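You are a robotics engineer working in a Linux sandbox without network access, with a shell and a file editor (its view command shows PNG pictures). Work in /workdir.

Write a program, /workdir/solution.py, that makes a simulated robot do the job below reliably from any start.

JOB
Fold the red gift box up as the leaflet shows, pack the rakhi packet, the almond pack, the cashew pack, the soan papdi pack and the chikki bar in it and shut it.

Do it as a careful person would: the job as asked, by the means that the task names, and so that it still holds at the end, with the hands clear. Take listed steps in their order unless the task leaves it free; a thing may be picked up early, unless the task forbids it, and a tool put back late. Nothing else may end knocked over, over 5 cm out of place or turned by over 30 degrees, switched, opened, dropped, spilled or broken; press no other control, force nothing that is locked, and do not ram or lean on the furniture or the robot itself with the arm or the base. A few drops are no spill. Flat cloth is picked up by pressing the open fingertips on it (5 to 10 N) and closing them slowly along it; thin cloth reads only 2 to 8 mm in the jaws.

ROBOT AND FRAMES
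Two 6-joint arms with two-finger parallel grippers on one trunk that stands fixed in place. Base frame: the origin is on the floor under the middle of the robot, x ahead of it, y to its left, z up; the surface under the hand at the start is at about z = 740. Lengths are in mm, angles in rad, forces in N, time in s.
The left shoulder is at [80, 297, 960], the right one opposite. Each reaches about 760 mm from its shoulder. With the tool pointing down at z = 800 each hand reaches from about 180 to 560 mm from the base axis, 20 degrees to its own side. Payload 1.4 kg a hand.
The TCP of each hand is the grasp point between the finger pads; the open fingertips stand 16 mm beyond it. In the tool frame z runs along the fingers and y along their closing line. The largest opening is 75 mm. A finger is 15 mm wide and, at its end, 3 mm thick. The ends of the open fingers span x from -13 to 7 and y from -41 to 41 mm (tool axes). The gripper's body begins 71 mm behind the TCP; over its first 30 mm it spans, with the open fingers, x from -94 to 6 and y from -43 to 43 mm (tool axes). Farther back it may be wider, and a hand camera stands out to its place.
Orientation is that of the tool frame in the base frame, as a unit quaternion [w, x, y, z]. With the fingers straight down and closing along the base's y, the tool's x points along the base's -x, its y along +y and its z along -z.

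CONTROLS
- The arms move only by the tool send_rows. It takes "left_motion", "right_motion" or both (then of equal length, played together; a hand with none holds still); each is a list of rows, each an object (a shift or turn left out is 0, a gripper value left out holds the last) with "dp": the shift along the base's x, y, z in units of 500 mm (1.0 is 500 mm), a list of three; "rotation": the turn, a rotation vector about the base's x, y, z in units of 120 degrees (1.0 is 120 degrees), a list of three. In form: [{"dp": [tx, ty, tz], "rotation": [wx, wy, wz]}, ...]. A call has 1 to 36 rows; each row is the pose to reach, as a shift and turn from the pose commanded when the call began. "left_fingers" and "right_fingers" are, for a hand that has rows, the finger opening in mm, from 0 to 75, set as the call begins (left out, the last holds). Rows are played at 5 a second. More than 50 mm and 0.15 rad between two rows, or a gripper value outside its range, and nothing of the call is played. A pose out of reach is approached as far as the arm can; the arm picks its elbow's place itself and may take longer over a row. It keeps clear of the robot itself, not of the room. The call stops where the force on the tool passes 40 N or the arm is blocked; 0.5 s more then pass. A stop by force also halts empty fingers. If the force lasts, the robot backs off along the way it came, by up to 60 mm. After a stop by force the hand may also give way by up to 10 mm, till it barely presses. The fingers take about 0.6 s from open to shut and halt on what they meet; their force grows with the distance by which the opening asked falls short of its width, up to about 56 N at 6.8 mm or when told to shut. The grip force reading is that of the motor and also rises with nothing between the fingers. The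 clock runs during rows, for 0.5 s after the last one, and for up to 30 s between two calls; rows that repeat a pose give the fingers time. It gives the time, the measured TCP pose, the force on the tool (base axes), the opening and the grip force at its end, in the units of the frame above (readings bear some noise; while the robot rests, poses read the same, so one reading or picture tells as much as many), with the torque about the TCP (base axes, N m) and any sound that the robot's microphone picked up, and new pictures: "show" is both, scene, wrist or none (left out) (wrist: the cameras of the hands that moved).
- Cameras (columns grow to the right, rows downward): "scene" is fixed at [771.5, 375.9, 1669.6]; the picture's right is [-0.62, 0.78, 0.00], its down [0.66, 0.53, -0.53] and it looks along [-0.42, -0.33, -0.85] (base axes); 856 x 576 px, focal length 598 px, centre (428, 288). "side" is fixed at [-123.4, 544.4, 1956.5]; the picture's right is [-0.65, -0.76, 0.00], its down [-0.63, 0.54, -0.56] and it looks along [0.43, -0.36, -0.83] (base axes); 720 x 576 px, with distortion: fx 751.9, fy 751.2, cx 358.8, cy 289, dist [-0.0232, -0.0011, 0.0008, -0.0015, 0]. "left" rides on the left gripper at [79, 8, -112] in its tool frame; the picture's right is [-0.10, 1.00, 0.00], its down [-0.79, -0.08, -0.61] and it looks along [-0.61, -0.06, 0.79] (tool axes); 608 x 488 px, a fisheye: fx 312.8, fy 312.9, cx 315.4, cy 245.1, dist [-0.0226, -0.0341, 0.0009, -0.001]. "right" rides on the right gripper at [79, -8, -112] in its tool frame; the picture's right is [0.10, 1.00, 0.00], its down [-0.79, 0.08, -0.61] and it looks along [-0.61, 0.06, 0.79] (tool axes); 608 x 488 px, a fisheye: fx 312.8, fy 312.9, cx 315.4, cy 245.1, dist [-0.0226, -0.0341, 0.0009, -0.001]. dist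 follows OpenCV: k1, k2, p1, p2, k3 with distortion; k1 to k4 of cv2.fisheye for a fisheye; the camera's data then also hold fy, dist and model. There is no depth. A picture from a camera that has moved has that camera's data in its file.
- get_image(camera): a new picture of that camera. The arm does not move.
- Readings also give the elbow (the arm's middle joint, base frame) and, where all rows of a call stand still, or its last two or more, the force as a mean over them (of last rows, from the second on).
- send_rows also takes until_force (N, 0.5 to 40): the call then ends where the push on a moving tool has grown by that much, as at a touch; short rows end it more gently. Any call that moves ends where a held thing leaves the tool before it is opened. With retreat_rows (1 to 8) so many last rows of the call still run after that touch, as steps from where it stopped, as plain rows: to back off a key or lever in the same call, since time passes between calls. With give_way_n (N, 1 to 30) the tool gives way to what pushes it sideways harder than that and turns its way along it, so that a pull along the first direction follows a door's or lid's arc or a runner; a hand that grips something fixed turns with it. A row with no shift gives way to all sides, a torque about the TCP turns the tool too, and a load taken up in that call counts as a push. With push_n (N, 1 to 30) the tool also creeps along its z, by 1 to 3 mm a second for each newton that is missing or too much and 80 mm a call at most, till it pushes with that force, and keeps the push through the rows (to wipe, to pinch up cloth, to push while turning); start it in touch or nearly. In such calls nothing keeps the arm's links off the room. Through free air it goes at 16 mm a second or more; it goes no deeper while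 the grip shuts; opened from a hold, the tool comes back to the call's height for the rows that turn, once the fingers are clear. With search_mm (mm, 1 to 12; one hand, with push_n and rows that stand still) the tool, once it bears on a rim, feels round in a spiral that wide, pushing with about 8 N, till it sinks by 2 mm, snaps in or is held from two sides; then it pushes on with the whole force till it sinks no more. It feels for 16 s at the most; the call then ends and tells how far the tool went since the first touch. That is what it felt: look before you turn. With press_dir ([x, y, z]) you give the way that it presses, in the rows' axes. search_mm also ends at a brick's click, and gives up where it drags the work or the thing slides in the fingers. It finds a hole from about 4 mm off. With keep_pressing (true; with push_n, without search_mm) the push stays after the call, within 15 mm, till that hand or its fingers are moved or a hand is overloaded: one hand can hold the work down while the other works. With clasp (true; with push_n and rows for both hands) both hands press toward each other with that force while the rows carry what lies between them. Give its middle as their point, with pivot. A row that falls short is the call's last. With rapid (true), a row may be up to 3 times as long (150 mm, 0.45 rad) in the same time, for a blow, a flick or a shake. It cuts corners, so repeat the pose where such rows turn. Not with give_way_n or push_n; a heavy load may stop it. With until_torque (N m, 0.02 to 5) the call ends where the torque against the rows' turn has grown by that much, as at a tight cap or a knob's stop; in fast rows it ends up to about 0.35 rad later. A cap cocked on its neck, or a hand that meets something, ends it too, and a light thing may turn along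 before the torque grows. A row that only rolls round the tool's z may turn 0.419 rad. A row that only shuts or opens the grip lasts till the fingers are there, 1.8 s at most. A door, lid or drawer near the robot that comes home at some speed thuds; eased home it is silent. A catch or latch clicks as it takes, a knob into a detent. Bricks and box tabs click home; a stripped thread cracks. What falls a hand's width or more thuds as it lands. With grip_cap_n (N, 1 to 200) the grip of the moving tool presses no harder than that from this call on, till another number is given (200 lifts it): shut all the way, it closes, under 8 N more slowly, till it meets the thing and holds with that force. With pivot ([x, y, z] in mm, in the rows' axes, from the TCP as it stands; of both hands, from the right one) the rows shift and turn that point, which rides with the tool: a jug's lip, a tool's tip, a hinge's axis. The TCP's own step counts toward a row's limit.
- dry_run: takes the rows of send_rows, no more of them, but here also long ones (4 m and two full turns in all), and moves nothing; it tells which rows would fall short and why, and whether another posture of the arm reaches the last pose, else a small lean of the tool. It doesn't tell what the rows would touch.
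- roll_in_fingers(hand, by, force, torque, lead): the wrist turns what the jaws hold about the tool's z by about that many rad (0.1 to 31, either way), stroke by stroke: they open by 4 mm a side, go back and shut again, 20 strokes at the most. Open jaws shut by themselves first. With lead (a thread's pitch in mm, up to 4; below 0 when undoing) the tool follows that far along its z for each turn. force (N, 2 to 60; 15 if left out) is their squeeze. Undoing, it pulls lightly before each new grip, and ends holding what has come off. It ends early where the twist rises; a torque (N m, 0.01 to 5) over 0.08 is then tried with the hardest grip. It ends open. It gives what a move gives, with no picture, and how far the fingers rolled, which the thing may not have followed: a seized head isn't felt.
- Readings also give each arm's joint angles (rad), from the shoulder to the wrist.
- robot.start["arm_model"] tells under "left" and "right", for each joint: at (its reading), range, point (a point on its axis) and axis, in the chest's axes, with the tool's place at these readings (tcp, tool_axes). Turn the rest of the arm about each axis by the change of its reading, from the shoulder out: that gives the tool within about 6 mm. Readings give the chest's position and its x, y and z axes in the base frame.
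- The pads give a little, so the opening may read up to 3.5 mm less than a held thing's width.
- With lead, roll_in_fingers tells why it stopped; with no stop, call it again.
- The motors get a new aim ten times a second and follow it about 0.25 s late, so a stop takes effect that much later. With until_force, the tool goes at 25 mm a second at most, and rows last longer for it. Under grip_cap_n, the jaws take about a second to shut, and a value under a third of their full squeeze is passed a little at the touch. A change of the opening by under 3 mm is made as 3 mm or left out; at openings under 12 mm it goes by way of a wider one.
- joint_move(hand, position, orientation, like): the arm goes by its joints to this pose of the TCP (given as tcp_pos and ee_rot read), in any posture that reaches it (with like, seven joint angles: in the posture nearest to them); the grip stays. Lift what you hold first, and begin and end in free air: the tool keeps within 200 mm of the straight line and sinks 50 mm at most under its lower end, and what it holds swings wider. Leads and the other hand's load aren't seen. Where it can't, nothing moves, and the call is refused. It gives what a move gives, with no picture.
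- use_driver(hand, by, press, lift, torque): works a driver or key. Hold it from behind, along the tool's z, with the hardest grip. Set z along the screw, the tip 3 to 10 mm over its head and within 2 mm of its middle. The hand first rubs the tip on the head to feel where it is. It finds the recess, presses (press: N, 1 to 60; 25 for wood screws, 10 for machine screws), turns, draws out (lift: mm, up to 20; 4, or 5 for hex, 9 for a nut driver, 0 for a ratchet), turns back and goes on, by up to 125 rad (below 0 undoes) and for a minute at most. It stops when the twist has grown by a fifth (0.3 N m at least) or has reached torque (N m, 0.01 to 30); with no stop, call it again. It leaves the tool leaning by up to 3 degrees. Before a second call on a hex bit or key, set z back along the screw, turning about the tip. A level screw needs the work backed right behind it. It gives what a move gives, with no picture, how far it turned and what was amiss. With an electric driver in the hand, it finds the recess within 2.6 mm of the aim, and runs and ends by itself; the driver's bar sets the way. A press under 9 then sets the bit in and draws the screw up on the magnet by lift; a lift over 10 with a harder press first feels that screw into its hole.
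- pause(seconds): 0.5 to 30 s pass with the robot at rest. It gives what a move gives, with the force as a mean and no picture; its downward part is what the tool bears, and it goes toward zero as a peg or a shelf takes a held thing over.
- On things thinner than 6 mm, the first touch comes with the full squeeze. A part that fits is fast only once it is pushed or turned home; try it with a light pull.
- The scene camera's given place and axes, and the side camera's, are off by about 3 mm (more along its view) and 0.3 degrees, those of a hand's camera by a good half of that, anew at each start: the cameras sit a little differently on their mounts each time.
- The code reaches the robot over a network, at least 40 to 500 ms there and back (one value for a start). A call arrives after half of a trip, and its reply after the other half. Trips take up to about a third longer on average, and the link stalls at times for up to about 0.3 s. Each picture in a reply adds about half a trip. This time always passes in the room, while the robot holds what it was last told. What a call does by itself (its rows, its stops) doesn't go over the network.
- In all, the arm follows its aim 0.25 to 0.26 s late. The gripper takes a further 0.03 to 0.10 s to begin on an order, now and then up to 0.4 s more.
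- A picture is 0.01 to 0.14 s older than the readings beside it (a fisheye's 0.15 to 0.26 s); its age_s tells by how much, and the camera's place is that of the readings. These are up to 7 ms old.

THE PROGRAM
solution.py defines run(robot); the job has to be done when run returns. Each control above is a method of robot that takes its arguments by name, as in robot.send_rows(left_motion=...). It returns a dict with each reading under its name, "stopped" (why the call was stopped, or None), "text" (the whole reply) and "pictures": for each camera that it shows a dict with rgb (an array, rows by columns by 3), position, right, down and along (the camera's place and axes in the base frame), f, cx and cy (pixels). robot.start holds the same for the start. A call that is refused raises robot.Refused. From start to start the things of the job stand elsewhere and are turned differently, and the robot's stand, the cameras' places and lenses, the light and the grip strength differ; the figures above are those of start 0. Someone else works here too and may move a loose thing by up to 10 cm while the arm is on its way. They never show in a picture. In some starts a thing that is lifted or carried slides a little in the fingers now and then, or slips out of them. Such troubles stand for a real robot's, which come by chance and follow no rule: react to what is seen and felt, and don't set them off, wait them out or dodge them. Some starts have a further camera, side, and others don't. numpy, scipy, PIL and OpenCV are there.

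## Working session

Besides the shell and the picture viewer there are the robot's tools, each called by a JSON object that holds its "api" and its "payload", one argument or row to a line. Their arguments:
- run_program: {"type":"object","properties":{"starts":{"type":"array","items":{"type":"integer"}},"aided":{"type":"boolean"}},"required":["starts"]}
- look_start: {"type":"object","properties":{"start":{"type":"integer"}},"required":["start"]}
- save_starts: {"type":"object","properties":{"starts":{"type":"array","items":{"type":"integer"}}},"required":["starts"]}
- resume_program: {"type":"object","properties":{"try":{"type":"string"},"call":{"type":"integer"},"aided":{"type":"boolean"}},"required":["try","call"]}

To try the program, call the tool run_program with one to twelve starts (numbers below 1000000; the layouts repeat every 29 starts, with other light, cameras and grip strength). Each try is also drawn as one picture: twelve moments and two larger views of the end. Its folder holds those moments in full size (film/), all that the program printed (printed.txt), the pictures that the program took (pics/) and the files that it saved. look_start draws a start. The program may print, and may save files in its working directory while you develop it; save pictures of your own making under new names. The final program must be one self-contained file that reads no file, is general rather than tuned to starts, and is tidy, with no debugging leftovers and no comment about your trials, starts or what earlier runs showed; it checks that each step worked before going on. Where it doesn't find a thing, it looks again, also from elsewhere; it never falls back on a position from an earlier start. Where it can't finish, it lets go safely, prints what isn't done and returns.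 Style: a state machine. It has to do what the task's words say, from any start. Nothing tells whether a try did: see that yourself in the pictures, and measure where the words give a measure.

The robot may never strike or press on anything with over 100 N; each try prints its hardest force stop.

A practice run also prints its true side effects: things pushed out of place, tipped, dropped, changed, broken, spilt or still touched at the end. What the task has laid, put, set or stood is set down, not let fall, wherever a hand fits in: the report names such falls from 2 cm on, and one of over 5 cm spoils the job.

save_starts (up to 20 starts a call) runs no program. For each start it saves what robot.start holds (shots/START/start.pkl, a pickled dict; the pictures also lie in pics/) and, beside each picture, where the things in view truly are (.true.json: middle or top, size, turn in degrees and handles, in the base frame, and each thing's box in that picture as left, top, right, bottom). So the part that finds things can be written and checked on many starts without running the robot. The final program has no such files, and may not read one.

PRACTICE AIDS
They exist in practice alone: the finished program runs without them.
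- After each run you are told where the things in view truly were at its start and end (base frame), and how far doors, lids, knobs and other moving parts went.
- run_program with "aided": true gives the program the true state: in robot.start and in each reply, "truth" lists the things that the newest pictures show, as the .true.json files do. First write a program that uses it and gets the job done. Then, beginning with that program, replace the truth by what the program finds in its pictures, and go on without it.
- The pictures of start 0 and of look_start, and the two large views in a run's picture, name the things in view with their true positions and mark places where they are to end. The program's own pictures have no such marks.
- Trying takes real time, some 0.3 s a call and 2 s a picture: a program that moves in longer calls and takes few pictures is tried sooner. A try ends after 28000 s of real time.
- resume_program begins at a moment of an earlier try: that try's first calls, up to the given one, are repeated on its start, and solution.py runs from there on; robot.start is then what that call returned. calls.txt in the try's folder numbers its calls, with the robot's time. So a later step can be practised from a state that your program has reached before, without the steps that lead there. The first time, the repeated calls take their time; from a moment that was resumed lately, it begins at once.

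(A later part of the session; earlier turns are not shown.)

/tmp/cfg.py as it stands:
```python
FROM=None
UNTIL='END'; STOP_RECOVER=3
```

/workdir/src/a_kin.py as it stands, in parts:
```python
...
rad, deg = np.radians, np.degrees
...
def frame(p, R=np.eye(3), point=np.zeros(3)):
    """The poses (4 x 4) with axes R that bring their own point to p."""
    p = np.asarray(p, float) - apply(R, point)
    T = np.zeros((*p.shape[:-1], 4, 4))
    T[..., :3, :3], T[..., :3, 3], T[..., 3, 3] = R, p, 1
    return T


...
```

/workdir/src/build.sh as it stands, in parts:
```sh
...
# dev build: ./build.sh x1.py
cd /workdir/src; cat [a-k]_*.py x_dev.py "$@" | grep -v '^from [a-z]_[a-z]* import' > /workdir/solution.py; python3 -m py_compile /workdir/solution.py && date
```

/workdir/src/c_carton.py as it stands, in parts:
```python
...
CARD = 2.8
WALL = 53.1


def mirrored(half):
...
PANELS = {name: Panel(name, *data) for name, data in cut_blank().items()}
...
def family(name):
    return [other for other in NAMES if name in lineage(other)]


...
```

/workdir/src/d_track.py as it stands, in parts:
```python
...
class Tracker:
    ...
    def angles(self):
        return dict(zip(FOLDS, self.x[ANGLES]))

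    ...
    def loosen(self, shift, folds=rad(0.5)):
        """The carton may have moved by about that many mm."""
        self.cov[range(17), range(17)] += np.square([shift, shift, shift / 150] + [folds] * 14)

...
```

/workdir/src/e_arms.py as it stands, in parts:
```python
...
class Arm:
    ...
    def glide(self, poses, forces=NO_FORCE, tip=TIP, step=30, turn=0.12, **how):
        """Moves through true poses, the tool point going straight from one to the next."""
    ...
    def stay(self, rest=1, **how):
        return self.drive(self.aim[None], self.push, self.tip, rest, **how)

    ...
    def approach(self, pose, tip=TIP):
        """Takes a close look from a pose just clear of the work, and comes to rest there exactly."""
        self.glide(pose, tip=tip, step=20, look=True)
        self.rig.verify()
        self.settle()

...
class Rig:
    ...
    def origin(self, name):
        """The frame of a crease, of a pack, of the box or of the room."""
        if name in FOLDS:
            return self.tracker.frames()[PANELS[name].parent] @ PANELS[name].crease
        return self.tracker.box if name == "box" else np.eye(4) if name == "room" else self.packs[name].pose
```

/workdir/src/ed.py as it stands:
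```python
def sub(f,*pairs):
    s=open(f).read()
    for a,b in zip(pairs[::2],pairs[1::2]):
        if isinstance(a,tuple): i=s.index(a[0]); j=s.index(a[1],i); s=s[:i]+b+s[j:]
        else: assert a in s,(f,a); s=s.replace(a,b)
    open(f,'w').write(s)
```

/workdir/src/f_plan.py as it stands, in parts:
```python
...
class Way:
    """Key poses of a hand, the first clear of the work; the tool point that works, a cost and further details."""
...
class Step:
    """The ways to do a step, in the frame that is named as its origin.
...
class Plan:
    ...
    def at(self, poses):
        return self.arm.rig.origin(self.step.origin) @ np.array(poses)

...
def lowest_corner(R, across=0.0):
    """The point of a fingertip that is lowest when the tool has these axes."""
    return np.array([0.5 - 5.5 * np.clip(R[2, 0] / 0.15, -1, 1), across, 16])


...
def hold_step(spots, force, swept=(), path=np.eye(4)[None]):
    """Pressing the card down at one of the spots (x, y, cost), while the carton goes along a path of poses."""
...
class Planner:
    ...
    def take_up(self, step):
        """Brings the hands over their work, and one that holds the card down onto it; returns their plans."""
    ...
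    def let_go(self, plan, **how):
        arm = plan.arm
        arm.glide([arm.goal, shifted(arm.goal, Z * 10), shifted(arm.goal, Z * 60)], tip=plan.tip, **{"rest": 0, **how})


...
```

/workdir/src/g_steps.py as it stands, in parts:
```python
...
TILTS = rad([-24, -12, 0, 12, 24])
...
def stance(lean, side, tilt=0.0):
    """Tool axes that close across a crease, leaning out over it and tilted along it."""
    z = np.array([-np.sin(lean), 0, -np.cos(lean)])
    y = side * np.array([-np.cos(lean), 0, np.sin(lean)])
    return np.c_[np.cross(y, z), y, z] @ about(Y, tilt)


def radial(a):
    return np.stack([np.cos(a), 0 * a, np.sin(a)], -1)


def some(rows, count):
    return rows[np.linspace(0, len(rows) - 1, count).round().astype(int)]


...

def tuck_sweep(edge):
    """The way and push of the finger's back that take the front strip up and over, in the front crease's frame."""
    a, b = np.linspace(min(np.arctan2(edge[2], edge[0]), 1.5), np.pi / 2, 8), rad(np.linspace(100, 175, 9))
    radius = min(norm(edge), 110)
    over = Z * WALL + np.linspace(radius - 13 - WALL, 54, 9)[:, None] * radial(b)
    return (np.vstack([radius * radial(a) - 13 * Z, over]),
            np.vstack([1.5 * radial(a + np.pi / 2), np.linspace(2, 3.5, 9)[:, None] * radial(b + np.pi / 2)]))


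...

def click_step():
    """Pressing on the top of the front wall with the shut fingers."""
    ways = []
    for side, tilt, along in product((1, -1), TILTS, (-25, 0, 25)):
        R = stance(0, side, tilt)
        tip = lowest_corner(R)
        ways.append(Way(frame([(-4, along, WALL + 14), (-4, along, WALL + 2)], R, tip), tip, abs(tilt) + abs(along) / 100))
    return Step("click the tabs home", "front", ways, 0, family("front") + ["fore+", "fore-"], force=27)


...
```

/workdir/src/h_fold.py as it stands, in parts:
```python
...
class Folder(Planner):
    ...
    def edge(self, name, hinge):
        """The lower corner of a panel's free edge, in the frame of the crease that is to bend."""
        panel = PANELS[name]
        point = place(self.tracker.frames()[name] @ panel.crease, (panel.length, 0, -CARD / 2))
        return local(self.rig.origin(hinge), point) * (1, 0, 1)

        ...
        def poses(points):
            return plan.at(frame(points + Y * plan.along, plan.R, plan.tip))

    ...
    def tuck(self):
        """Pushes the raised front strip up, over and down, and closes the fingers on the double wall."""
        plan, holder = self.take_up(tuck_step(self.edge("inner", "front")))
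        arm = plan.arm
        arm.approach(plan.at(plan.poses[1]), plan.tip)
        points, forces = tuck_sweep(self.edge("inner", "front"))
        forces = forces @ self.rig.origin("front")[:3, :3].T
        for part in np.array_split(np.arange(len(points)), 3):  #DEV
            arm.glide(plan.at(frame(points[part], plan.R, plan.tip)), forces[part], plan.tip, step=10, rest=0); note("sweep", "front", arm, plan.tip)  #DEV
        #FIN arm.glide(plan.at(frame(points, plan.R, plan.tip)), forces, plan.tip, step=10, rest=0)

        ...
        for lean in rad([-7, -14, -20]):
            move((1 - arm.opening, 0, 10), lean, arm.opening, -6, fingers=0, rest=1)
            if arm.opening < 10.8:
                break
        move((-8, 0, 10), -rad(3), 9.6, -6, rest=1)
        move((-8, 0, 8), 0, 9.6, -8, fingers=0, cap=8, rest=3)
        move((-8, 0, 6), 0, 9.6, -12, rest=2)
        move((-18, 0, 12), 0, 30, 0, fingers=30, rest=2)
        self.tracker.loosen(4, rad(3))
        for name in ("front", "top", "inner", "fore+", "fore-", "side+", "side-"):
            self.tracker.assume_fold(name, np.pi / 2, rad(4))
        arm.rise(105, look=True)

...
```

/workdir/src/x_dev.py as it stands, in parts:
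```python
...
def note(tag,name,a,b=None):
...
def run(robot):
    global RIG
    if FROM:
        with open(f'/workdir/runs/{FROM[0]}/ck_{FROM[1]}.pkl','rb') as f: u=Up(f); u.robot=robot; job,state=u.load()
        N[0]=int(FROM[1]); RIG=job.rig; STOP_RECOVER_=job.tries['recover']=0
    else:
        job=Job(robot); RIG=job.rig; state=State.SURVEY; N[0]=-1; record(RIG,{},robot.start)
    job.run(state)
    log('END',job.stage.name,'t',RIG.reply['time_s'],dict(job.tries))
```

```bash
cd /workdir/runs; for s in 31 33 36 49 37 29; do echo "=== $s"; awk '/TUCK IN/{c++} c==1' 044_start$s/out.txt | grep -v "settle" | head -32 | cut -c1-235; done
```

```text
=== 31
263 t=528 TUCK IN THE FRONT  left score 1.97 at [  -0. -224.   64.] z [-0.01, -0.24, -0.97] x [-1.0, 0.0, 0.0] | right score 0.83 at [ 3. 58. 20.] z [0.5, -0.01, -0.87] x [-0.9, 0.0, -0.5] gap 39
265 see right 153/158  [-8.2 -3.2] -0.6 
266   press right 18 [ 0.1 -1.2 20.3]
267 see left 78/95  [-8.2 -3.2] -0.6 
268   sweep [25.9  1.1 95. ] aim [28.4 -0.  93.3] w 59.8 g 0.1 F [ 2.  1. -1.] tr 10 0.02 front=65 top=10 inner=14 side+=86 fore+=87 fore-=84 [411.0, 32.0, 741.0] 179.0 
269   sweep [-28.8   1.9  91.7] aim [-29.4   0.   90.6] w 59.8 g 0.1 F [3. 3. 2.] tr 11 0.01 front=90 top=15 inner=20 side+=86 fore+=90 fore-=92 [411.0, 32.0, 741.0] 179.0 
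270   sweep [-50.2   1.8  60.4] aim [-53.8   0.   57.8] w 60.2 g 0.2 F [0. 1. 6.] tr 20 0.04 front=91 top=48 inner=31 side+=86 fore+=96 fore-=97 [411.0, 32.0, 741.0] 179.0 
271   down [-47.2   2.2  40.8] aim [-52.7   0.   37.7] w 60.0 g 0.0 F [2. 2. 5.] tr 19 0.04 front=91 top=44 inner=62 side+=86 fore+=98 fore-=95 [411.0, 32.0, 741.0] 179.0 
272   down [-47.3   2.2  26.5] aim [-46.8   0.   25.7] w 56.0 g 0.4 F [1. 3. 4.] tr 17 0.05 front=91 top=44 inner=77 side+=86 fore+=94 fore-=94 [411.0, 32.0, 741.0] 179.0 
273   down [-42.3   1.4  13.2] aim [-39.7   0.   17.4] w 50.7 g 10.9 F [-1. -1.  3.] tr 13 0.05 front=84 top=36 inner=81 side+=86 fore+=89 fore-=89 [411.0, 32.0, 741.0] 179.0 
274   down [-37.    0.8  12.1] aim [-32.5   0.   11.8] w 48.6 g 21.3 F [-2.  2.  5.] tr 21 0.04 front=84 top=22 inner=96 side+=86 fore+=89 fore-=89 [411.0, 32.0, 741.0] 179.0 
275   down [-34.1   1.    9.6] aim [-26.5   0.    8.7] w 47.0 g 24.5 F [-3.  0.  4.] tr 23 0.05 front=85 top=20 inner=101 side+=86 fore+=89 fore-=89 [411.0, 32.0, 741.0] 179.0 
276   nip [-42.3   1.    9.5] aim [-35.    0.    8.7] w 46.4 g 27.4 F [-3.  1.  5.] tr 22 0.05 front=85 top=16 inner=105 side+=86 fore+=89 fore-=89 [411.0, 32.0, 741.0] 179.0 
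279   down [-43.    2.2   1.8] aim [-44.3   0.   10. ] w 22.7 g 30.5 F [5. 4. 4.] tr 13 0.04 front=90 top=34 inner=127 side+=88 fore+=90 fore-=90 [412.0, 24.0, 745.0] 179.0 
280   down [-33.6  -0.5   8.9] aim [-21.7   0.   10. ] w 9.0 g 51.0 F [3. 4. 7.] tr 23 0.09 front=91 top=57 inner=123 side+=88 fore+=90 fore-=90 [415.0, 15.0, 749.0] 178.0 
281   down [-11.9   2.5  -2.8] aim [-8.  0. 10.] w 8.3 g 50.9 F [-1. -3.  1.] tr 9 0.03 front=90 top=57 inner=122 side+=88 fore+=90 fore-=90 [411.0, 28.0, 741.0] 179.0 
282   down [-11.3   1.9  -3.5] aim [-8.  0.  8.] w 9.0 g 11.0 F [-3. -4.  4.] tr 14 0.03 front=90 top=59 inner=120 side+=88 fore+=90 fore-=90 [411.0, 29.0, 742.0] 179.0 
283   down [-11.    2.2  -4.9] aim [-8.  0.  6.] w 9.0 g 10.7 F [-3. -1. 10.] tr 33 0.07 front=90 top=60 inner=120 side+=88 fore+=90 fore-=90 [411.0, 29.0, 742.0] 179.0 
284   down [-15.8   3.5   8.6] aim [-18.   0.  12.] w 29.9 g 1.9 F [-0. -1. -2.] tr 11 0.03 front=89 top=44 inner=110 side+=88 fore+=90 fore-=90 [411.0, 47.0, 748.0] 179.0 
285 see left 7/99 LOW [-11.2 -20.2] 0.4 top=90/43 inner=90/112
286 see scene 25/77 LOW [-11.2 -20.2] 0.4 top=90/43 inner=90/112
287 see side 9/51 LOW [-11.2 -20.2] 0.4 top=90/43 inner=90/112
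287   scan front 90 -> 70 0.112
287   scan top 90 -> 90 0.0
287   scan inner 90 -> 90 0.0
287 TROUBLE the carton does not look as expected
287 CK FRONT [403.  29.] 178 front=90 top=90 inner=90 side+=90 fore+=90 aft+=87 side-=90 fore-=90 aft-=85
291 see left 126/134  [-8.2 -8.7] -1.0 top=90/31 inner=90/70
292 see left 71/92  [-7.3 -7.1] -0.6 inner=90/70
293 see left 83/93  [-7.1 -7. ] -0.7 
294 see right 161/172  [-8.1 -6.2] -0.8 top=90/31 inner=90/70
295 see right 114/115  [-7.5 -6.1] -0.8 front=94/51 top=90/31 inner=90/70
=== 33
181 t=386 TUCK IN THE FRONT  left score 1.96 at [  -0. -224.   64.] z [0.02, -0.24, -0.97] x [-1.0, -0.1, 0.0] | right score 1.29 at [-21.  59.  20.] z [0.21, -0.15, -0.97] x [-0.8, 0.6, -0.3] gap 40
183 see right 188/194  [-1.8 -2.2] -0.1 
184   press right 18 [-1.2 -0.6 20.7]
185 see left 69/88  [-1.7 -2.2] -0.1 
186   sweep [26.9  1.5 94.4] aim [28.2 -0.  93.3] w 59.8 g 0.1 F [ 2. -1. -0.] tr 8 0.02 front=65 top=6 inner=18 fore+=89 side-=82 fore-=86 [401.0, 33.0, 741.0] -176.0 
187   sweep [-28.4   1.8  90. ] aim [-29.4  -0.   90.6] w 59.5 g 0.0 F [4. 0. 2.] tr 11 0.03 front=90 top=13 inner=26 fore+=90 side-=82 fore-=91 [401.0, 33.0, 741.0] -176.0 
188   sweep [-46.9   2.1  58.2] aim [-53.8  -0.   57.8] w 59.8 g 0.0 F [ 1. -1.  4.] tr 16 0.03 front=91 top=50 inner=35 fore+=94 side-=82 fore-=97 [401.0, 33.0, 741.0] -176.0 
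189   down [-47.9   2.1  38.6] aim [-52.7  -0.   37.7] w 59.8 g 0.1 F [2. 0. 4.] tr 16 0.04 front=91 top=55 inner=55 fore+=99 side-=85 fore-=95 [401.0, 33.0, 741.0] -176.0 
190   down [-38.3   3.   16.7] aim [-46.8  -0.   25.7] w 56.2 g 1.8 F [3. 3. 1.] tr 6 0.01 front=72 top=29 inner=30 fore+=89 side-=82 fore-=86 [401.0, 33.0, 741.0] -176.0 
191   down [-28.6   3.2  12. ] aim [-39.7  -0.   17.4] w 49.8 g 1.4 F [3. 4. 3.] tr 11 0.02 front=70 top=33 inner=34 fore+=89 side-=82 fore-=86 [401.0, 33.0, 741.0] -176.0 
192   down [-21.7   1.7   8.1] aim [-32.4   0.   11.8] w 43.8 g 2.5 F [0. 0. 6.] tr 13 0.02 front=71 top=34 inner=37 fore+=89 side-=82 fore-=86 [401.0, 33.0, 741.0] -176.0 
193   down [-12.6   1.9   6.1] aim [-26.5   0.    8.7] w 37.5 g 22.5 F [1. 1. 5.] tr 15 0.04 front=68 top=28 inner=49 fore+=89 side-=82 fore-=86 [401.0, 33.0, 741.0] -176.0 
194   nip [-14.    2.2   5.6] aim [-30.    0.    8.7] w 36.5 g 27.4 F [3. 3. 5.] tr 16 0.05 front=66 top=27 inner=51 fore+=89 side-=82 fore-=86 [401.0, 33.0, 741.0] -176.0 
195 STOP None ['right hand out of reach, approached as far as the arm can: row 2 (row 2: the arm would meet the other arm; short by 3.0 mm and 0.0 rad)']
195   trail [[70.07, 0.02]]
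197   down [-28.9  -4.1  26.9] aim [-20.5  -0.   10. ] w 4.8 g 14.1 F [ 1.  4. 14.] tr 37 0.06 front=88 top=5 inner=10 fore+=89 fore-=89 [407.0, 12.0, 741.0] -176.0 
198   down [-19.8  -4.8  28. ] aim [-8.  0. 10.] w 4.5 g 14.1 F [-2.  2. 12.] tr 33 0.05 front=83 top=5 inner=10 fore+=89 fore-=88 [407.0, 12.0, 741.0] -176.0 
199   down [-21.3  -5.2  28.3] aim [-8.  0.  8.] w 3.0 g 11.7 F [ 0.  2. 16.] tr 41 0.08 front=84 top=-2 inner=9 fore+=89 fore-=88 [407.0, 12.0, 741.0] -176.0 
200   down [-20.7  -4.8  27.3] aim [-8.  0.  6.] w 3.2 g 11.9 F [ 2.  5. 24.] tr 61 0.12 front=84 inner=9 fore+=89 fore-=88 [407.0, 12.0, 741.0] -176.0 
201   down [-17.8  -2.9  13.8] aim [-18.   0.  12.] w 30.8 g 0.1 F [ 0. -1.  1.] tr 3 0.01 front=55 top=29 inner=40 fore+=89 fore-=86 [407.0, 12.0, 741.0] -176.0 
202 see left 74/103  [-1.8 -3.5] -0.4 front=92/50 top=90/17 inner=90/27 fore-=90/86 aft-=82/69
203 see scene 32/66 LOW [-1.8 -3.5] -0.4 front=92/50 top=90/17 inner=90/27 fore-=90/86 aft-=82/69
204 see side 20/27  [0.9 6. ] -1.5 front=92/50 top=90/17 inner=90/27 fore-=90/86 aft-=82/69
204   scan front 92 -> 65 0.177
204   scan top 90 -> 100 0.031
204   scan inner 90 -> 100 0.044
204 CK FRONT [405.   9.] -176 front=67 top=90 inner=90 side+=86 fore+=87 aft+=89 side-=83 fore-=89 aft-=81
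=== 36
210 t=494 TUCK IN THE FRONT  left score 1.96 at [  -0. -224.   65.] z [0.01, -0.24, -0.97] x [-1.0, -0.0, 0.0] | right score 1.27 at [-2. 59. 20.] z [0.25, -0.08, -0.97] x [-0.9, 0.3, -0.3] gap 37
212 see right 133/149  [0.7 2.9] 0.2 
213   press right 18 [ 0.4  0.2 18.9]
214 see left 60/74  [0.8 2.9] 0.2 
215   sweep [24.8  2.6 94.4] aim [28.   0.  93.4] w 59.8 g 0.0 F [2. 4. 0.] tr 6 0.02 front=66 top=5 inner=17 side+=89 fore+=89 side-=82 [404.0, 22.0, 741.0] -178.0 
216   sweep [-28.4   3.1  90.9] aim [-29.4   0.   90.6] w 59.8 g 0.2 F [4. 2. 2.] tr 12 0.02 front=90 top=12 inner=25 side+=89 fore+=90 fore-=91 [404.0, 22.0, 741.0] -178.0 
217   sweep [-49.9   3.   57.1] aim [-53.8   0.   57.8] w 60.1 g 0.2 F [2. 3. 5.] tr 16 0.03 front=91 top=51 inner=33 side+=89 fore+=94 fore-=97 [404.0, 22.0, 741.0] -178.0 
218   down [-48.6   2.9  38.2] aim [-52.7   0.   37.7] w 60.1 g 0.1 F [3. 2. 5.] tr 16 0.03 front=91 top=59 inner=49 side+=88 fore+=98 fore-=96 [404.0, 22.0, 741.0] -178.0 
219   down [-49.    2.3  25.4] aim [-46.8   0.   25.7] w 55.9 g 0.4 F [-0. -0.  4.] tr 16 0.04 front=91 top=65 inner=56 side+=88 fore+=95 fore-=94 [404.0, 22.0, 741.0] -178.0 
220   down [-43.6   1.2  14.4] aim [-39.7   0.   17.4] w 51.2 g 12.5 F [1. 2. 3.] tr 14 0.04 front=85 top=64 inner=58 side+=88 fore+=90 fore-=89 [404.0, 22.0, 741.0] -178.0 
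221   down [-37.1   0.8   6.8] aim [-32.4   0.   11.8] w 44.2 g 9.4 F [-1. -1.  1.] tr 16 0.04 front=86 top=48 inner=85 side+=88 fore+=90 fore-=89 [404.0, 22.0, 741.0] -178.0 
222 HEARD stopped in row 1 (left hand): the held thing left the tool; the commanded pose is now the measured one
222 STOP stopped in row 1 (left hand): the held thing left the tool; the commanded pose is now the measured one []
222   trail [[12.81, 0.03]]
222   down [-31.7   1.3  -1.4] aim [-31.7   1.3  -1.4] w 35.4 g 3.1 F [-0.  0.  0.] tr 0 0.00 front=88 top=50 inner=97 side+=88 fore+=90 fore-=89 [404.0, 22.0, 742.0] -178.0 
223   nip [-14.7   2.2  -2.6] aim [-21.3   1.3  -1.5] w 8.6 g 25.1 F [1. 1. 0.] tr 6 0.03 front=90 top=62 inner=118 side+=88 fore+=90 fore-=90 [404.0, 18.0, 742.0] -178.0 
224 STOP None ['right hand out of reach, approached as far as the arm can: row 2 (row 2: the arm would meet the other arm; short by 20.0 mm and 0.052 rad)']
224   trail [[63.44, 0.03]]
226   down [-15.5  -0.6   2.4] aim [-7.6  0.  10. ] w 8.3 g 58.6 F [4. 5. 5.] tr 14 0.06 front=90 top=63 inner=116 fore+=90 fore-=90 [407.0, 16.0, 745.0] -178.0 
227   down [-12.1   0.7  -3.3] aim [-8.  0. 10.] w 8.3 g 58.2 F [-3. -2.  0.] tr 7 0.03 front=90 top=63 inner=117 fore+=90 fore-=90 [405.0, 18.0, 741.0] -178.0 
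228   down [-11.8   0.1  -3.3] aim [-8.  0.  8.] w 9.1 g 9.5 F [-3. -1.  4.] tr 11 0.03 front=90 top=63 inner=117 fore+=90 fore-=90 [405.0, 19.0, 742.0] -178.0 
229   down [-11.2   0.3  -4.1] aim [-8.  0.  6.] w 9.1 g 9.3 F [-3.  2. 12.] tr 31 0.06 front=90 top=63 inner=117 fore+=90 fore-=90 [405.0, 19.0, 742.0] -178.0 
230   down [-15.2   4.2   7.1] aim [-18.   0.  12.] w 30.4 g 2.4 F [-0.  0. -2.] tr 12 0.03 front=88 top=51 inner=103 fore+=90 fore-=89 [402.0, 37.0, 749.0] -178.0 
231 see left 28/82 LOW [  0.8 -20.1] 0.2 top=90/48 inner=90/105 back=-0/7 lid=0/9
232 see scene 66/100 LOW [ -8.8 -13. ] -0.7 top=90/48 inner=90/105 back=-5/7 lid=-2/9
233 see side 87/108  [11.6  9.5] -0.7 top=90/48 inner=90/105 back=-4/7 lid=-3/9
233   scan front 88 -> 95 0.039
233   scan top 90 -> 90 0.0
233   scan inner 90 -> 90 0.0
233 TROUBLE the carton does not look as expected
233 CK FRONT [416.  55.] -179 front=88 top=90 inner=90 back=-4 lid=-3 flap=2 side+=90 fore+=90 aft+=88 side-=79 fore-=90 aft-=86
237 resync left [-2.4  1.8 -5. ]
=== 49
248 t=473 TUCK IN THE FRONT  right score 1.97 at [   1. -222.   67.] z [0.0, 0.24, -0.97] x [-1.0, 0.0, 0.0] | left score 1.32 at [ 2. 59. 20.] z [0.24, 0.09, -0.97] x [-0.9, -0.3, -0.3] gap 40
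250 see left 146/161  [ 2.4 -0.3] -0.1 
251   press left 18 [-0.7  0.5 19.7]
252 see right 51/59  [ 2.4 -0.3] -0.1 
254   sweep [24.2  0.4 96.7] aim [27.3 -0.  93.5] w 59.5 g 0.0 F [ 2. -3. -1.] tr 9 0.01 front=66 top=8 inner=16 side+=82 fore+=86 side-=87 [404.0, -27.0, 741.0] 0.0 
255   sweep [-29.8  -0.1  91.5] aim [-29.5  -0.   90.6] w 59.5 g 0.0 F [ 3. -4.  2.] tr 9 0.02 front=90 top=14 inner=24 fore+=91 side-=86 fore-=90 [404.0, -27.0, 741.0] 0.0 
256   sweep [-50.6  -0.2  58.3] aim [-53.8  -0.   57.8] w 59.5 g 0.3 F [ 1. -1.  4.] tr 14 0.03 front=91 top=52 inner=32 fore+=97 side-=86 fore-=92 [404.0, -27.0, 741.0] 0.0 
257   down [-48.1  -0.1  41.2] aim [-52.7  -0.   37.7] w 59.5 g 0.1 F [ 1. -1.  5.] tr 15 0.04 front=91 top=58 inner=46 side+=85 fore+=97 fore-=96 [404.0, -27.0, 741.0] 0.0 
258   down [-48.    0.1  25.8] aim [-46.8  -0.   25.7] w 55.5 g 0.1 F [ 1. -2.  3.] tr 12 0.04 front=91 top=65 inner=56 side+=86 fore+=94 fore-=94 [404.0, -27.0, 741.0] 0.0 
259   down [-42.9   0.5  16. ] aim [-39.7  -0.   17.4] w 50.4 g 7.1 F [-0. -3.  2.] tr 11 0.04 front=86 top=64 inner=61 side+=86 fore+=89 fore-=89 [404.0, -27.0, 741.0] 0.0 
260 HEARD stopped in row 2 (right hand): the held thing left the tool; the commanded pose is now the measured one
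260 STOP stopped in row 2 (right hand): the held thing left the tool; the commanded pose is now the measured one []
260   trail [[12.87, 0.03]]
260   down [-35.8   1.    7.6] aim [-35.8   1.    7.6] w 42.4 g 3.2 F [-0.  0.  0.] tr 0 0.00 front=87 top=54 inner=84 side+=87 fore+=89 fore-=89 [404.0, -27.0, 742.0] 0.0 
261 HEARD stopped in row 2 (right hand): the held thing left the tool; the commanded pose is now the measured one
261 STOP stopped in row 2 (right hand): the held thing left the tool; the commanded pose is now the measured one []
261   trail [[12.86, 0.03]]
261   down [-27.7   1.4   1.5] aim [-27.7   1.4   1.5] w 33.6 g 2.1 F [-0. -0. -1.] tr 0 0.00 front=88 top=56 inner=95 side+=87 fore+=89 fore-=89 [404.0, -29.0, 742.0] 0.0 
262   nip [-12.    0.9   1.1] aim [-17.2   1.4   1.6] w 8.6 g 35.1 F [0. 1. 0.] tr 5 0.02 front=90 top=61 inner=118 side+=88 fore+=90 fore-=90 [404.0, -24.0, 742.0] 0.0 
265   down [-12.9   3.2   3. ] aim [-7.6 -0.  10. ] w 8.7 g 36.6 F [ 3. -2.  4.] tr 14 0.06 front=90 top=62 inner=118 side+=88 fore+=90 side-=88 fore-=90 [406.0, -21.0, 744.0] 0.0 
266   down [-11.3   2.8  -0.9] aim [-8. -0. 10.] w 8.6 g 36.2 F [-2.  2.  1.] tr 7 0.02 front=90 top=61 inner=118 side+=88 fore+=90 side-=88 fore-=90 [405.0, -22.0, 741.0] 0.0 
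267   down [-10.3   3.   -1. ] aim [-8. -0.  8.] w 8.6 g 35.3 F [-2.  2.  4.] tr 13 0.03 front=90 top=61 inner=119 side+=88 fore+=90 side-=88 fore-=90 [405.0, -23.0, 743.0] -1.0 
268   down [-9.7  2.9 -1.7] aim [-8. -0.  6.] w 8.6 g 34.8 F [-1. -2. 12.] tr 33 0.06 front=90 top=61 inner=119 side+=88 fore+=90 side-=88 fore-=90 [405.0, -23.0, 743.0] -1.0 
269   down [-16.2  -1.3   8.5] aim [-18.  -0.  12.] w 28.1 g 2.5 F [-2.  1. -2.] tr 9 0.03 front=89 top=49 inner=108 side+=88 fore+=90 side-=88 fore-=90 [401.0, -38.0, 750.0] 0.0 
270 see right 15/107 LOW [ 2.4 15.7] -0.1 top=90/46 inner=90/107
271 see scene 84/163 LOW [ 2.4 14.7] -0.1 top=90/47 inner=90/110
272 see side 79/129 LOW [ 2.4 14.7] -0.1 top=90/47 inner=90/110
272   scan front 90 -> 75 0.2
272   scan top 90 -> 0 0.036
272   scan inner 90 -> 85 0.001
272 TROUBLE the carton does not look as expected
272 CK FRONT [406. -27.] 0 front=75 top=90 inner=90 side+=90 fore+=90 aft+=88 side-=90 fore-=90 aft-=86
=== 37
201 t=487 TUCK IN THE FRONT  left score 1.96 at [  -0. -224.   65.] z [0.02, -0.24, -0.97] x [-1.0, -0.1, 0.0] | right score 1.32 at [-2. 59. 20.] z [0.25, -0.07, -0.97] x [-0.9, 0.3, -0.3] gap 39
203 see right 145/162  [-1.4  0.5] -0.1 top=2/7
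204   press right 18 [ 1.   0.1 19.6]
205 see left 75/87  [-1.5  0.5] -0.1 top=2/7
206   sweep [27.   1.2 93. ] aim [28.2  0.  93.3] w 59.8 g 0.0 F [ 2.  4. -3.] tr 8 0.02 front=66 top=12 inner=12 side+=90 fore+=89 side-=89 [380.0, 28.0, 741.0] -176.0 
207   sweep [-25.8   1.6  88.8] aim [-29.5   0.   90.6] w 59.6 g 0.1 F [5. 1. 2.] tr 12 0.02 front=90 top=19 inner=19 side+=90 fore+=90 fore-=90 [380.0, 28.0, 741.0] -176.0 
208   sweep [-45.2   1.9  53.1] aim [-53.8   0.   57.8] w 59.8 g 0.0 F [ 2. -1.  5.] tr 12 0.02 front=90 top=68 inner=22 side+=90 fore+=90 fore-=90 [380.0, 28.0, 741.0] -176.0 
209   down [-45.9   2.3  32.4] aim [-52.7   0.   37.7] w 59.8 g 0.1 F [2. 3. 3.] tr 10 0.03 front=90 top=93 inner=20 side+=90 fore+=90 fore-=90 [380.0, 28.0, 741.0] -176.0 
210   down [-44.7   2.1  23.2] aim [-46.8   0.   25.7] w 55.9 g 0.6 F [2. 2. 4.] tr 13 0.04 front=90 top=98 inner=24 side+=90 fore+=90 fore-=91 [380.0, 28.0, 741.0] -176.0 
211   down [-41.9   1.2  13.6] aim [-39.8   0.   17.4] w 47.7 g 6.7 F [-1. -0.  1.] tr 13 0.04 front=89 top=97 inner=33 side+=90 fore+=90 fore-=90 [380.0, 28.0, 741.0] -176.0 
212   down [-33.6   0.5   3.5] aim [-32.5   0.   11.8] w 43.6 g 11.9 F [-3. -1. -1.] tr 13 0.04 front=88 top=96 inner=42 side+=90 fore+=90 fore-=90 [380.0, 28.0, 741.0] -176.0 
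213 HEARD stopped in row 1 (left hand): the held thing left the tool; the commanded pose is now the measured one
213 STOP stopped in row 1 (left hand): the held thing left the tool; the commanded pose is now the measured one []
213   trail [[12.75, 0.04]]
213   down [-27.9   0.4   0.3] aim [-27.9   0.4   0.3] w 34.8 g 3.7 F [-0.  0. -0.] tr 0 0.00 front=89 top=97 inner=54 side+=90 fore+=90 fore-=90 [380.0, 28.0, 742.0] -176.0 
214   nip [-11.6   1.3   0.6] aim [-17.7   0.5   0.4] w 9.0 g 10.1 F [ 0.  0. -1.] tr 6 0.02 front=90 top=71 inner=109 side+=90 fore+=90 fore-=90 [380.0, 24.0, 742.0] -176.0 
215 STOP None ['right hand out of reach, approached as far as the arm can: row 2 (row 2: the arm would meet the other arm; short by 18.0 mm and 0.052 rad)']
215   trail [[60.55, 0.02]]
217   down [-12.9  -0.6   4.6] aim [-7.8  0.  10. ] w 8.6 g 53.9 F [2. 3. 4.] tr 15 0.06 front=90 top=72 inner=108 fore+=90 fore-=90 [383.0, 20.0, 745.0] -176.0 
218   down [-10.6   0.1  -0.5] aim [-8.  0. 10.] w 8.6 g 53.8 F [-2. -2.  1.] tr 9 0.03 front=90 top=72 inner=108 fore+=90 fore-=90 [381.0, 21.0, 741.0] -176.0 
219   down [-10.2   0.4  -1.2] aim [-8.  0.  8.] w 9.0 g 8.6 F [-3. -2.  2.] tr 14 0.04 front=90 top=73 inner=107 fore+=90 fore-=90 [380.0, 22.0, 742.0] -176.0 
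220   down [-9.7  0.5 -3. ] aim [-8.  0.  6.] w 9.2 g 8.9 F [-3. -0. 10.] tr 32 0.08 front=90 top=77 inner=103 fore+=90 fore-=90 [380.0, 22.0, 742.0] -176.0 
221   down [-14.5   2.7   9.4] aim [-18.   0.  12.] w 30.1 g 0.0 F [-0. -0. -2.] tr 10 0.03 front=90 top=78 inner=101 fore+=90 fore-=90 [380.0, 23.0, 741.0] -176.0 
222 see left 87/90  [-1.4  1.1] -0.1 top=90/78 inner=90/101
223 see scene 157/160  [-2.1  0.7] -0.1 top=90/78 inner=90/101
224 see side 102/120  [-2.   0.5] -0.1 top=90/78 inner=90/101
224   scan front 89 -> 90 0.01
224   scan top 90 -> 90 0.0
224   scan inner 90 -> 90 0.0
224 CK FRONT [378.  23.] -176 front=89 top=90 inner=90 side+=89 fore+=90 aft+=90 side-=88 fore-=90 aft-=87
224 t=532 CLICK THE TABS HOME  left score 1.46 at [ -0. -83.  72.] z [0.0, 0.0, -1.0] x [-1.0, -0.1, 0.0] 
225 resync left [-0.6  2.  -1.6]
=== 29
206 t=417 TUCK IN THE FRONT  left score 1.96 at [  -0. -223.   66.] z [0.01, -0.24, -0.97] x [-1.0, -0.0, 0.0] | right score 1.34 at [-21.  59.  20.] z [0.2, -0.16, -0.97] x [-0.8, 0.6, -0.3] gap 37
208 see right 185/196  [0.3 1.3] 0.3 
209   press right 18 [-1.1 -1.7 19.4]
210 see left 54/61  [0.3 1.3] 0.3 inner=8/12
211   sweep [25.6  0.8 93.7] aim [27.6 -0.  93.5] w 59.8 g 0.0 F [ 2.  2. -0.] tr 8 0.01 front=67 top=6 inner=18 fore+=88 side-=87 fore-=89 [388.0, 30.0, 741.0] -178.0 
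212   sweep [-26.8   1.3  88.6] aim [-29.4  -0.   90.6] w 59.8 g 0.0 F [4. 3. 1.] tr 11 0.02 front=90 top=13 inner=26 fore+=90 side-=87 fore-=90 [388.0, 30.0, 741.0] -178.0 
213   sweep [-46.5   1.8  53.3] aim [-53.8  -0.   57.8] w 60.0 g 0.0 F [3. 2. 4.] tr 12 0.02 front=90 top=58 inner=31 fore+=90 side-=87 fore-=92 [388.0, 30.0, 741.0] -178.0 
214   down [-47.7   2.1  32.7] aim [-52.7  -0.   37.7] w 60.0 g 0.2 F [1. 2. 4.] tr 11 0.03 front=90 top=82 inner=30 fore+=90 side-=89 fore-=93 [388.0, 30.0, 741.0] -178.0 
215   down [-46.3   1.9  21.8] aim [-46.8  -0.   25.7] w 56.2 g 0.1 F [1. 2. 3.] tr 12 0.04 front=90 top=94 inner=29 fore+=90 side-=90 fore-=93 [388.0, 30.0, 741.0] -178.0 
216   down [-43.4   2.2  13.4] aim [-39.7  -0.   17.4] w 51.8 g 14.0 F [1. 4. 3.] tr 13 0.05 front=87 top=93 inner=29 fore+=90 side-=90 fore-=90 [388.0, 30.0, 741.0] -178.0 
217   down [-34.6   1.2   3.3] aim [-32.4  -0.   11.8] w 43.5 g 8.9 F [-1. -0.  0.] tr 13 0.04 front=88 top=88 inner=49 fore+=90 side-=90 fore-=90 [388.0, 30.0, 741.0] -178.0 
218   down [-28.    0.8  -0.6] aim [-26.5  -0.    8.7] w 35.2 g 3.6 F [-1.  2.  2.] tr 12 0.03 front=88 top=87 inner=63 fore+=90 side-=90 fore-=90 [388.0, 30.0, 741.0] -178.0 
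219   nip [-9.5  2.1 -1.2] aim [-17.1  -0.    8.7] w 10.7 g 11.2 F [3. 0. 2.] tr 6 0.01 front=90 top=70 inner=109 fore+=90 side-=88 fore-=90 [388.0, 30.0, 741.0] -178.0 
222   down [-13.5  -0.3   4.5] aim [-7.8  0.  10. ] w 8.6 g 56.3 F [2. 2. 4.] tr 15 0.06 front=90 top=71 inner=109 side+=88 fore+=90 fore-=90 [390.0, 24.0, 745.0] -178.0 
223   down [-11.3   1.1  -0.7] aim [-8. -0. 10.] w 8.5 g 56.1 F [-1. -3.  1.] tr 8 0.03 front=90 top=71 inner=109 side+=88 fore+=90 fore-=90 [388.0, 25.0, 742.0] -178.0 
224   down [-11.1   0.4  -1.5] aim [-8. -0.  8.] w 9.1 g 9.2 F [-4. -2.  4.] tr 14 0.03 front=90 top=71 inner=109 side+=88 fore+=90 fore-=90 [388.0, 25.0, 742.0] -178.0 
225   down [-11.    0.6  -3.3] aim [-8. -0.  6.] w 9.1 g 10.0 F [-2.  0.  9.] tr 32 0.07 front=90 top=73 inner=107 side+=88 fore+=90 fore-=90 [388.0, 25.0, 742.0] -178.0 
226   down [-17.3   1.5   9.8] aim [-18.  -0.  12.] w 30.1 g 0.0 F [ 0. -0. -1.] tr 8 0.02 front=90 top=74 inner=105 side+=88 fore+=90 fore-=90 [388.0, 26.0, 742.0] -178.0 
227 see left 109/114  [ 2.  -0.1] 0.3 top=90/74 inner=90/105
228 see scene 77/87  [1.5 0.2] 0.2 top=90/74 inner=90/105
229 see side 120/126  [1.4 0.1] 0.3 top=90/74 inner=90/105
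229   scan front 89 -> 89 0.0
229   scan top 90 -> 90 0.0
229   scan inner 90 -> 90 0.0
229 CK FRONT [389.  26.] -178 front=89 top=90 inner=90 side+=87 fore+=90 aft+=88 side-=87 fore-=90 aft-=84
229 t=453 CLICK THE TABS HOME  left score 1.46 at [ -0. -83.  72.] z [0.0, 0.0, -1.0] x [-1.0, -0.0, 0.0] 
230 see left 73/75  [ 1.4 -0.1] 0.2 top=90/74 inner=90/105
231 see left 73/75  [ 1.4 -0.1] 0.2 top=90/74 inner=90/105
232 HEARD heard: click, click
232   press left 27 [-1.9  0.5 27.1]
232   click [-2.6  1.4 46.5] aim [-4.   0.  55.1] w 0.0 g 41.2 F [ 1.  2. 27.] tr 69 0.14 front=90 top=89 inner=90 fore+=90 side-=89 fore-=90 [388.0, 26.0, 742.0] -178.0 
233 see left 102/105  [ 1.3 -0.2] 0.3 
```

```bash
cd /workdir/src; cp -r /workdir/src /tmp/src_bak2; cat > /tmp/e.py <<'EOF'
from ed import sub
sub('g_steps.py', ('def tuck_sweep(edge):', 'def click_step():'), '''def tuck_sweep(angles):
    """The way and push of a fingertip that take the front strip up and over, in the front crease's frame.

    The tip ends close to the creases, so that the narrow top bends first and presses the ears down."""
    front, top, inner = (angles[name] for name in family("front"))
    last = max(rad(200), np.pi / 2 + top + inner)
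    turns = np.linspace(front + top + inner, last, int((last - front - top - inner) / rad(6)) + 2)
    crease = WALL * radial(np.minimum(turns - top - inner, np.pi / 2)) + TOP * radial(turns - inner)
    depth = np.interp(turns, rad([105, 145]), [13, 38])[:, None]
    points = crease + PANELS["inner"].length * radial(turns) - depth * radial(np.maximum(turns, rad(85)))
    raising = 2 * radial(np.arctan2(points[:, 2], points[:, 0]) + np.pi / 2)
    bending = np.interp(turns, rad([105, 145, 190]), [0, 5, 11])[:, None] * radial(np.minimum(turns, np.pi) + np.pi / 2)
    return points, raising + bending


def tuck_step(angles):
    points, forces = tuck_sweep(angles)
    clear = points[0] - 18 * radial(np.array(max(sum(angles[name] for name in family("front")) + np.pi / 2, np.pi)))
    keys, ways = np.vstack([clear + Z * 45, clear, some(points, 5), (-30, 0, 13)]), []
    for side, tilt in product((1, -1), TILTS):
        R = stance(rad(14), side, tilt)
        tip = lowest_corner(R, side * 16.5)
        ways.append(Way(frame(keys, R, tip), tip, abs(tilt), R=R, side=side, tilt=tilt))
    holder = hold_step([(x, y, 0) for x in (-20, 0, 20) for y in (45, 58)], 18)
    return Step("tuck in the front", "front", ways, 33, family("front") + ["fore+", "fore-"], holder)


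def click_step():''')
sub('c_carton.py', 'WALL = 53.1\n', 'WALL = 53.1\nTOP = 6.7\n')
sub('h_fold.py', ('        plan, holder = self.take_up(tuck_step(self.edge("inner", "front")))', '        self.tracker.loosen(4, rad(3))'), '''        plan, holder = self.take_up(tuck_step(self.tracker.angles))
        arm, turn = plan.arm, self.rig.origin("front")[:3, :3].T
        arm.approach(plan.at(plan.poses[1]), plan.tip)
        points, forces = tuck_sweep(self.tracker.angles)
        for part in np.array_split(np.arange(len(points)), 4):  #DEV
            arm.glide(plan.at(frame(points[part], plan.R, plan.tip)), forces[part] @ turn, plan.tip, step=10, rest=0); note("sweep", "front", arm, plan.tip)  #DEV
        #FIN arm.glide(plan.at(frame(points, plan.R, plan.tip)), forces @ turn, plan.tip, step=10, rest=0)

        def move(opening, height, lean, push, **how):
            """With the outer finger at the front wall."""
            R = stance(rad(lean), plan.side, plan.tilt)
            tip = lowest_corner(R, plan.side * opening / 2)
            arm.glide(plan.at(frame((1.5 - opening, 0, height), R, tip)), push @ turn, tip, step=5, turn=0.06,
                      **{"rest": 0, **how})
            note("down", "front", arm, tip)  #DEV

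        move(33, 40, 4, np.array([-2, 0, -8]))
        move(33, 24, -2, np.array([-2, 0, -6]))
        move(9, 24, -2, np.array([0, 0, -2]), fingers=0, cap=CAP, rest=3)
        move(9, 16, -2, np.array([0, 0, -15]), rest=1)
        move(9, 10, -2, np.array([0, 0, -28]), rest=2)
        move(9, 10, -2, np.array([0, 0, -4]), rest=1)
        arm.stay(2, fingers=30)
        self.let_go(holder)
        self.tracker.loosen(4, rad(3))''')
EOF
cat ed.py; PYTHONPATH=. python3 /tmp/e.py; sed -n '/def tuck(self)/,/def click/p' h_fold.py | tail -14; for s in 31 33 36 49; do grep -B3 -m1 "TUCK IN" ../runs/044_start$s/out.txt | grep CK; done
```

```text
def sub(f,*pairs):
    s=open(f).read()
    for a,b in zip(pairs[::2],pairs[1::2]):
        if isinstance(a,tuple): i=s.index(a[0]); j=s.index(a[1],i); s=s[:i]+b+s[j:]
        else: assert a in s,(f,a); s=s.replace(a,b)
    open(f,'w').write(s)
        move(33, 40, 4, np.array([-2, 0, -8]))
        move(33, 24, -2, np.array([-2, 0, -6]))
        move(9, 24, -2, np.array([0, 0, -2]), fingers=0, cap=CAP, rest=3)
        move(9, 16, -2, np.array([0, 0, -15]), rest=1)
        move(9, 10, -2, np.array([0, 0, -28]), rest=2)
        move(9, 10, -2, np.array([0, 0, -4]), rest=1)
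        arm.stay(2, fingers=30)
        self.let_go(holder)
        self.tracker.loosen(4, rad(3))        self.tracker.loosen(4, rad(3))
        for name in ("front", "top", "inner", "fore+", "fore-", "side+", "side-"):
            self.tracker.assume_fold(name, np.pi / 2, rad(4))
        arm.rise(105, look=True)

    def click(self):
263 CK FRONT [403.  29.] 178 front=33 top=2 inner=8 side+=86 fore+=86 aft+=86 side-=82 fore-=83 aft-=85
263 t=528 TUCK IN THE FRONT  left score 1.97 at [  -0. -224.   64.] z [-0.01, -0.24, -0.97] x [-1.0, 0.0, 0.0] | right score 0.83 at [ 3. 58. 20.] z [0.5, -0.01, -0.87] x [-0.9, 0.0, -0.5] gap 39
181 CK FRONT [399.  30.] -176 front=34 inner=11 side+=88 fore+=88 aft+=88 side-=82 fore-=84 aft-=83
181 t=386 TUCK IN THE FRONT  left score 1.96 at [  -0. -224.   64.] z [0.02, -0.24, -0.97] x [-1.0, -0.1, 0.0] | right score 1.29 at [-21.  59.  20.] z [0.21, -0.15, -0.97] x [-0.8, 0.6, -0.3] gap 40
210 CK FRONT [405.  25.] -178 front=34 inner=10 side+=88 fore+=88 aft+=87 side-=82 fore-=83 aft-=86
210 t=494 TUCK IN THE FRONT  left score 1.96 at [  -0. -224.   65.] z [0.01, -0.24, -0.97] x [-1.0, -0.0, 0.0] | right score 1.27 at [-2. 59. 20.] z [0.25, -0.08, -0.97] x [-0.9, 0.3, -0.3] gap 37
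248 CK FRONT [406. -27.] 0 front=35 inner=10 side+=82 fore+=85 aft+=88 side-=86 fore-=87 aft-=85
248 t=473 TUCK IN THE FRONT  right score 1.97 at [   1. -222.   67.] z [0.0, 0.24, -0.97] x [-1.0, 0.0, 0.0] | left score 1.32 at [ 2. 59. 20.] z [0.24, 0.09, -0.97] x [-0.9, -0.3, -0.3] gap 40
```

```bash
cd /workdir/src; cat > /tmp/e.py <<'EOF'
from ed import sub
sub('g_steps.py','def click_step():def click_step():','def click_step():')
sub('h_fold.py','        self.tracker.loosen(4, rad(3))        self.tracker.loosen(4, rad(3))','        self.tracker.loosen(4, rad(3))','cap=CAP','cap=16')
sub('x_dev.py',"""    if FROM:
""","""    FROM=FROMS.get(os.getcwd().split('start')[-1])
    if FROM:
""")
EOF
PYTHONPATH=. python3 /tmp/e.py; cat > b.sh <<'EOF'
#!/bin/bash
# ./b.sh UNTIL [run:call ...]     (R = recoveries allowed)
cd /workdir/src; u=$1; shift; { echo -n "FROMS={"; for a in "$@"; do r=${a%:*}; c=${a#*:}; ls ../runs/$r/ck_$c.pkl >&2; echo -n "'${r##*start}':('$r','$c'),"; done; echo "}"; } > /tmp/cfg.py; echo "UNTIL='$u'; STOP_RECOVER=${R:-3}" >> /tmp/cfg.py; ./build.sh /tmp/cfg.py $X
EOF
R=0 ./b.sh FLAPS 044_start31:263 044_start33:181 044_start36:210 044_start49:248; cat o.sh; ls ../runs | tail -8; cat ../runs/044_start31/calls.txt | sed -n '262,266p'
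```

```text
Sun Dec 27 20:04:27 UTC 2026
#!/bin/bash
d=$(ls -d /workdir/runs/* | grep "${1:-.}" | tail -1); echo $d; date; grep -v '   settle' $d/out.txt | cut -c1-${W:-200}
042_start33
043_start33
044_start29
044_start31
044_start33
044_start36
044_start37
044_start49
262 527.8 s get_image
263 527.9 s get_image
264 530.7 s send_rows
265 533.3 s send_rows
266 536.2 s send_rows../runs/044_start31/ck_263.pkl
../runs/044_start33/ck_181.pkl
../runs/044_start36/ck_210.pkl
../runs/044_start49/ck_248.pkl
```

{"api": "resume_program", "payload": {
  "try": "044_start31",
  "call": 263,
  "aided": true
}}

```text
start 31: the program ran to its end; ended at 795 s after 176 calls; force stops 1, the hardest at 41 N; side effects: none; picture: runs/045_start31/film.png
truly, at the start (base frame, mm): red gift box middle [480.0, 141.0, 741.0], turned 149.0 degrees; rakhi packet middle [525.0, 490.0, 748.0], turned -24.0 degrees; red gift box inside top [480.0, 140.0, 743.0], turned 149.0 degrees; almond pack middle [557.0, 329.0, 753.0], turned 178.0 degrees; cashew pack middle [378.0, 386.0, 750.0], turned -137.0 degrees; soan papdi pack middle [689.0, 343.0, 750.0], turned 165.0 degrees; chikki bar middle [562.0, -331.0, 748.0], turned -140.0 degrees; red gift box right lid wing middle [264.0, 9.0, 741.0], turned to 0.0 degrees (shut 90.0, open 0.0); red gift box lid middle [366.0, -48.0, 741.0], turned to 0.0 degrees (shut 90.0, open 0.0); red gift box lid flap middle [313.0, -137.0, 741.0], turned to 0.0 degrees (shut 90.0, open 0.0); red gift box right back ear middle [313.0, 111.0, 741.0], turned to 0.0 degrees (shut 90.0, open 0.0); red gift box back wall middle [422.0, 44.0, 741.0], turned to 0.0 degrees (shut 90.0, open 0.0); red gift box left lid wing middle [465.0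, -112.0, 741.0], turned to 0.0 degrees (shut 90.0, open 0.0); red gift box right side middle [371.0, 207.0, 741.0], turned to 0.0 degrees (shut 90.0, open 0.0); red gift box left back ear middle [532.0, -21.0, 741.0], turned to 0.0 degrees (shut 90.0, open 0.0); red gift box left side middle [590.0, 75.0, 742.0], turned to -0.0 degrees (shut 90.0, open 0.0)
truly, at the end (base frame, mm): red gift box middle [415.0, 17.0, 741.0], turned -180.0 degrees; rakhi packet middle [525.0, 490.0, 748.0], turned -24.0 degrees; red gift box inside top [415.0, 15.0, 743.0], turned -180.0 degrees; almond pack middle [390.0, 492.0, 750.0], turned 179.0 degrees; cashew pack middle [378.0, 386.0, 750.0], turned -137.0 degrees; soan papdi pack middle [689.0, 343.0, 750.0], turned 165.0 degrees; chikki bar middle [616.0, -367.0, 748.0], turned 180.0 degrees; red gift box lid flap middle [416.0, -308.0, 742.0], turned to 0.2 degrees (shut 90.0, open 0.0); red gift box right lid wing middle [298.0, -208.0, 742.0], turned to 0.2 degrees (shut 90.0, open 0.0); red gift box lid middle [416.0, -204.0, 742.0], turned to -0.1 degrees (shut 90.0, open 0.0); red gift box inner wall middle [415.0, 168.0, 785.0], turned to 9.0 degrees (shut 90.0, open 0.0); red gift box wall top middle [415.0, 157.0, 758.0], turned to 44.2 degrees (shut 90.0, open 0.0); red gift box right front ear middle [341.0, 102.0, 770.0], turned to 86.5 degrees (shut 90.0, open 0.0); red gift box right back ear middle [341.0, -68.0, 770.0], turned to 86.4 degrees (shut 90.0, open 0.0); red gift box front wall middle [415.0, 129.0, 748.0], turned to 14.6 degrees (shut 90.0, open 0.0); red gift box back wall middle [416.0, -96.0, 742.0], turned to 0.1 degrees (shut 90.0, open 0.0)
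truly, parts that move: red gift box right lid wing turns from 90 (shut) to 0 (open) degrees: 0 at the start, 0 to 0.3 on the way, 0.2 at the end; red gift box lid turns from 90 (shut) to 0 (open) degrees: 0 at the start, -0.4 to 0.5 on the way, -0.1 at the end; red gift box lid flap turns from 90 (shut) to 0 (open) degrees: 0 at the start, 0 to 0.3 on the way, 0.2 at the end; red gift box right back ear turns from 90 (shut) to 0 (open) degrees: 0 at the start, -78.8 to 169.9 on the way, 86.4 at the end; red gift box back wall turns from 90 (shut) to 0 (open) degrees: 0 at the start, -0.6 to 0.3 on the way, 0.1 at the end; red gift box left lid wing turns from 90 (shut) to 0 (open) degrees: 0 at the start, 0 to 0.5 on the way, 0.4 at the end; red gift box right side turns from 90 (shut) to 0 (open) degrees: 0 at the start, 0 to 161.4 on the way, 85.7 at the end; red gift box left back ear turns from 90 (shut) to 0 (open) degrees: 0 at the start, -27.9 to 166.7 on the way, 84.4 at the end
Giving up: could not fold the front
Not done: folding the front wall, locking the front wall, folding the wings and the flap, folding the back wall, shutting the lid, packing the rakhi packet, packing the almond pack, packing the cashew pack, packing the soan papdi pack, packing the chikki bar
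```

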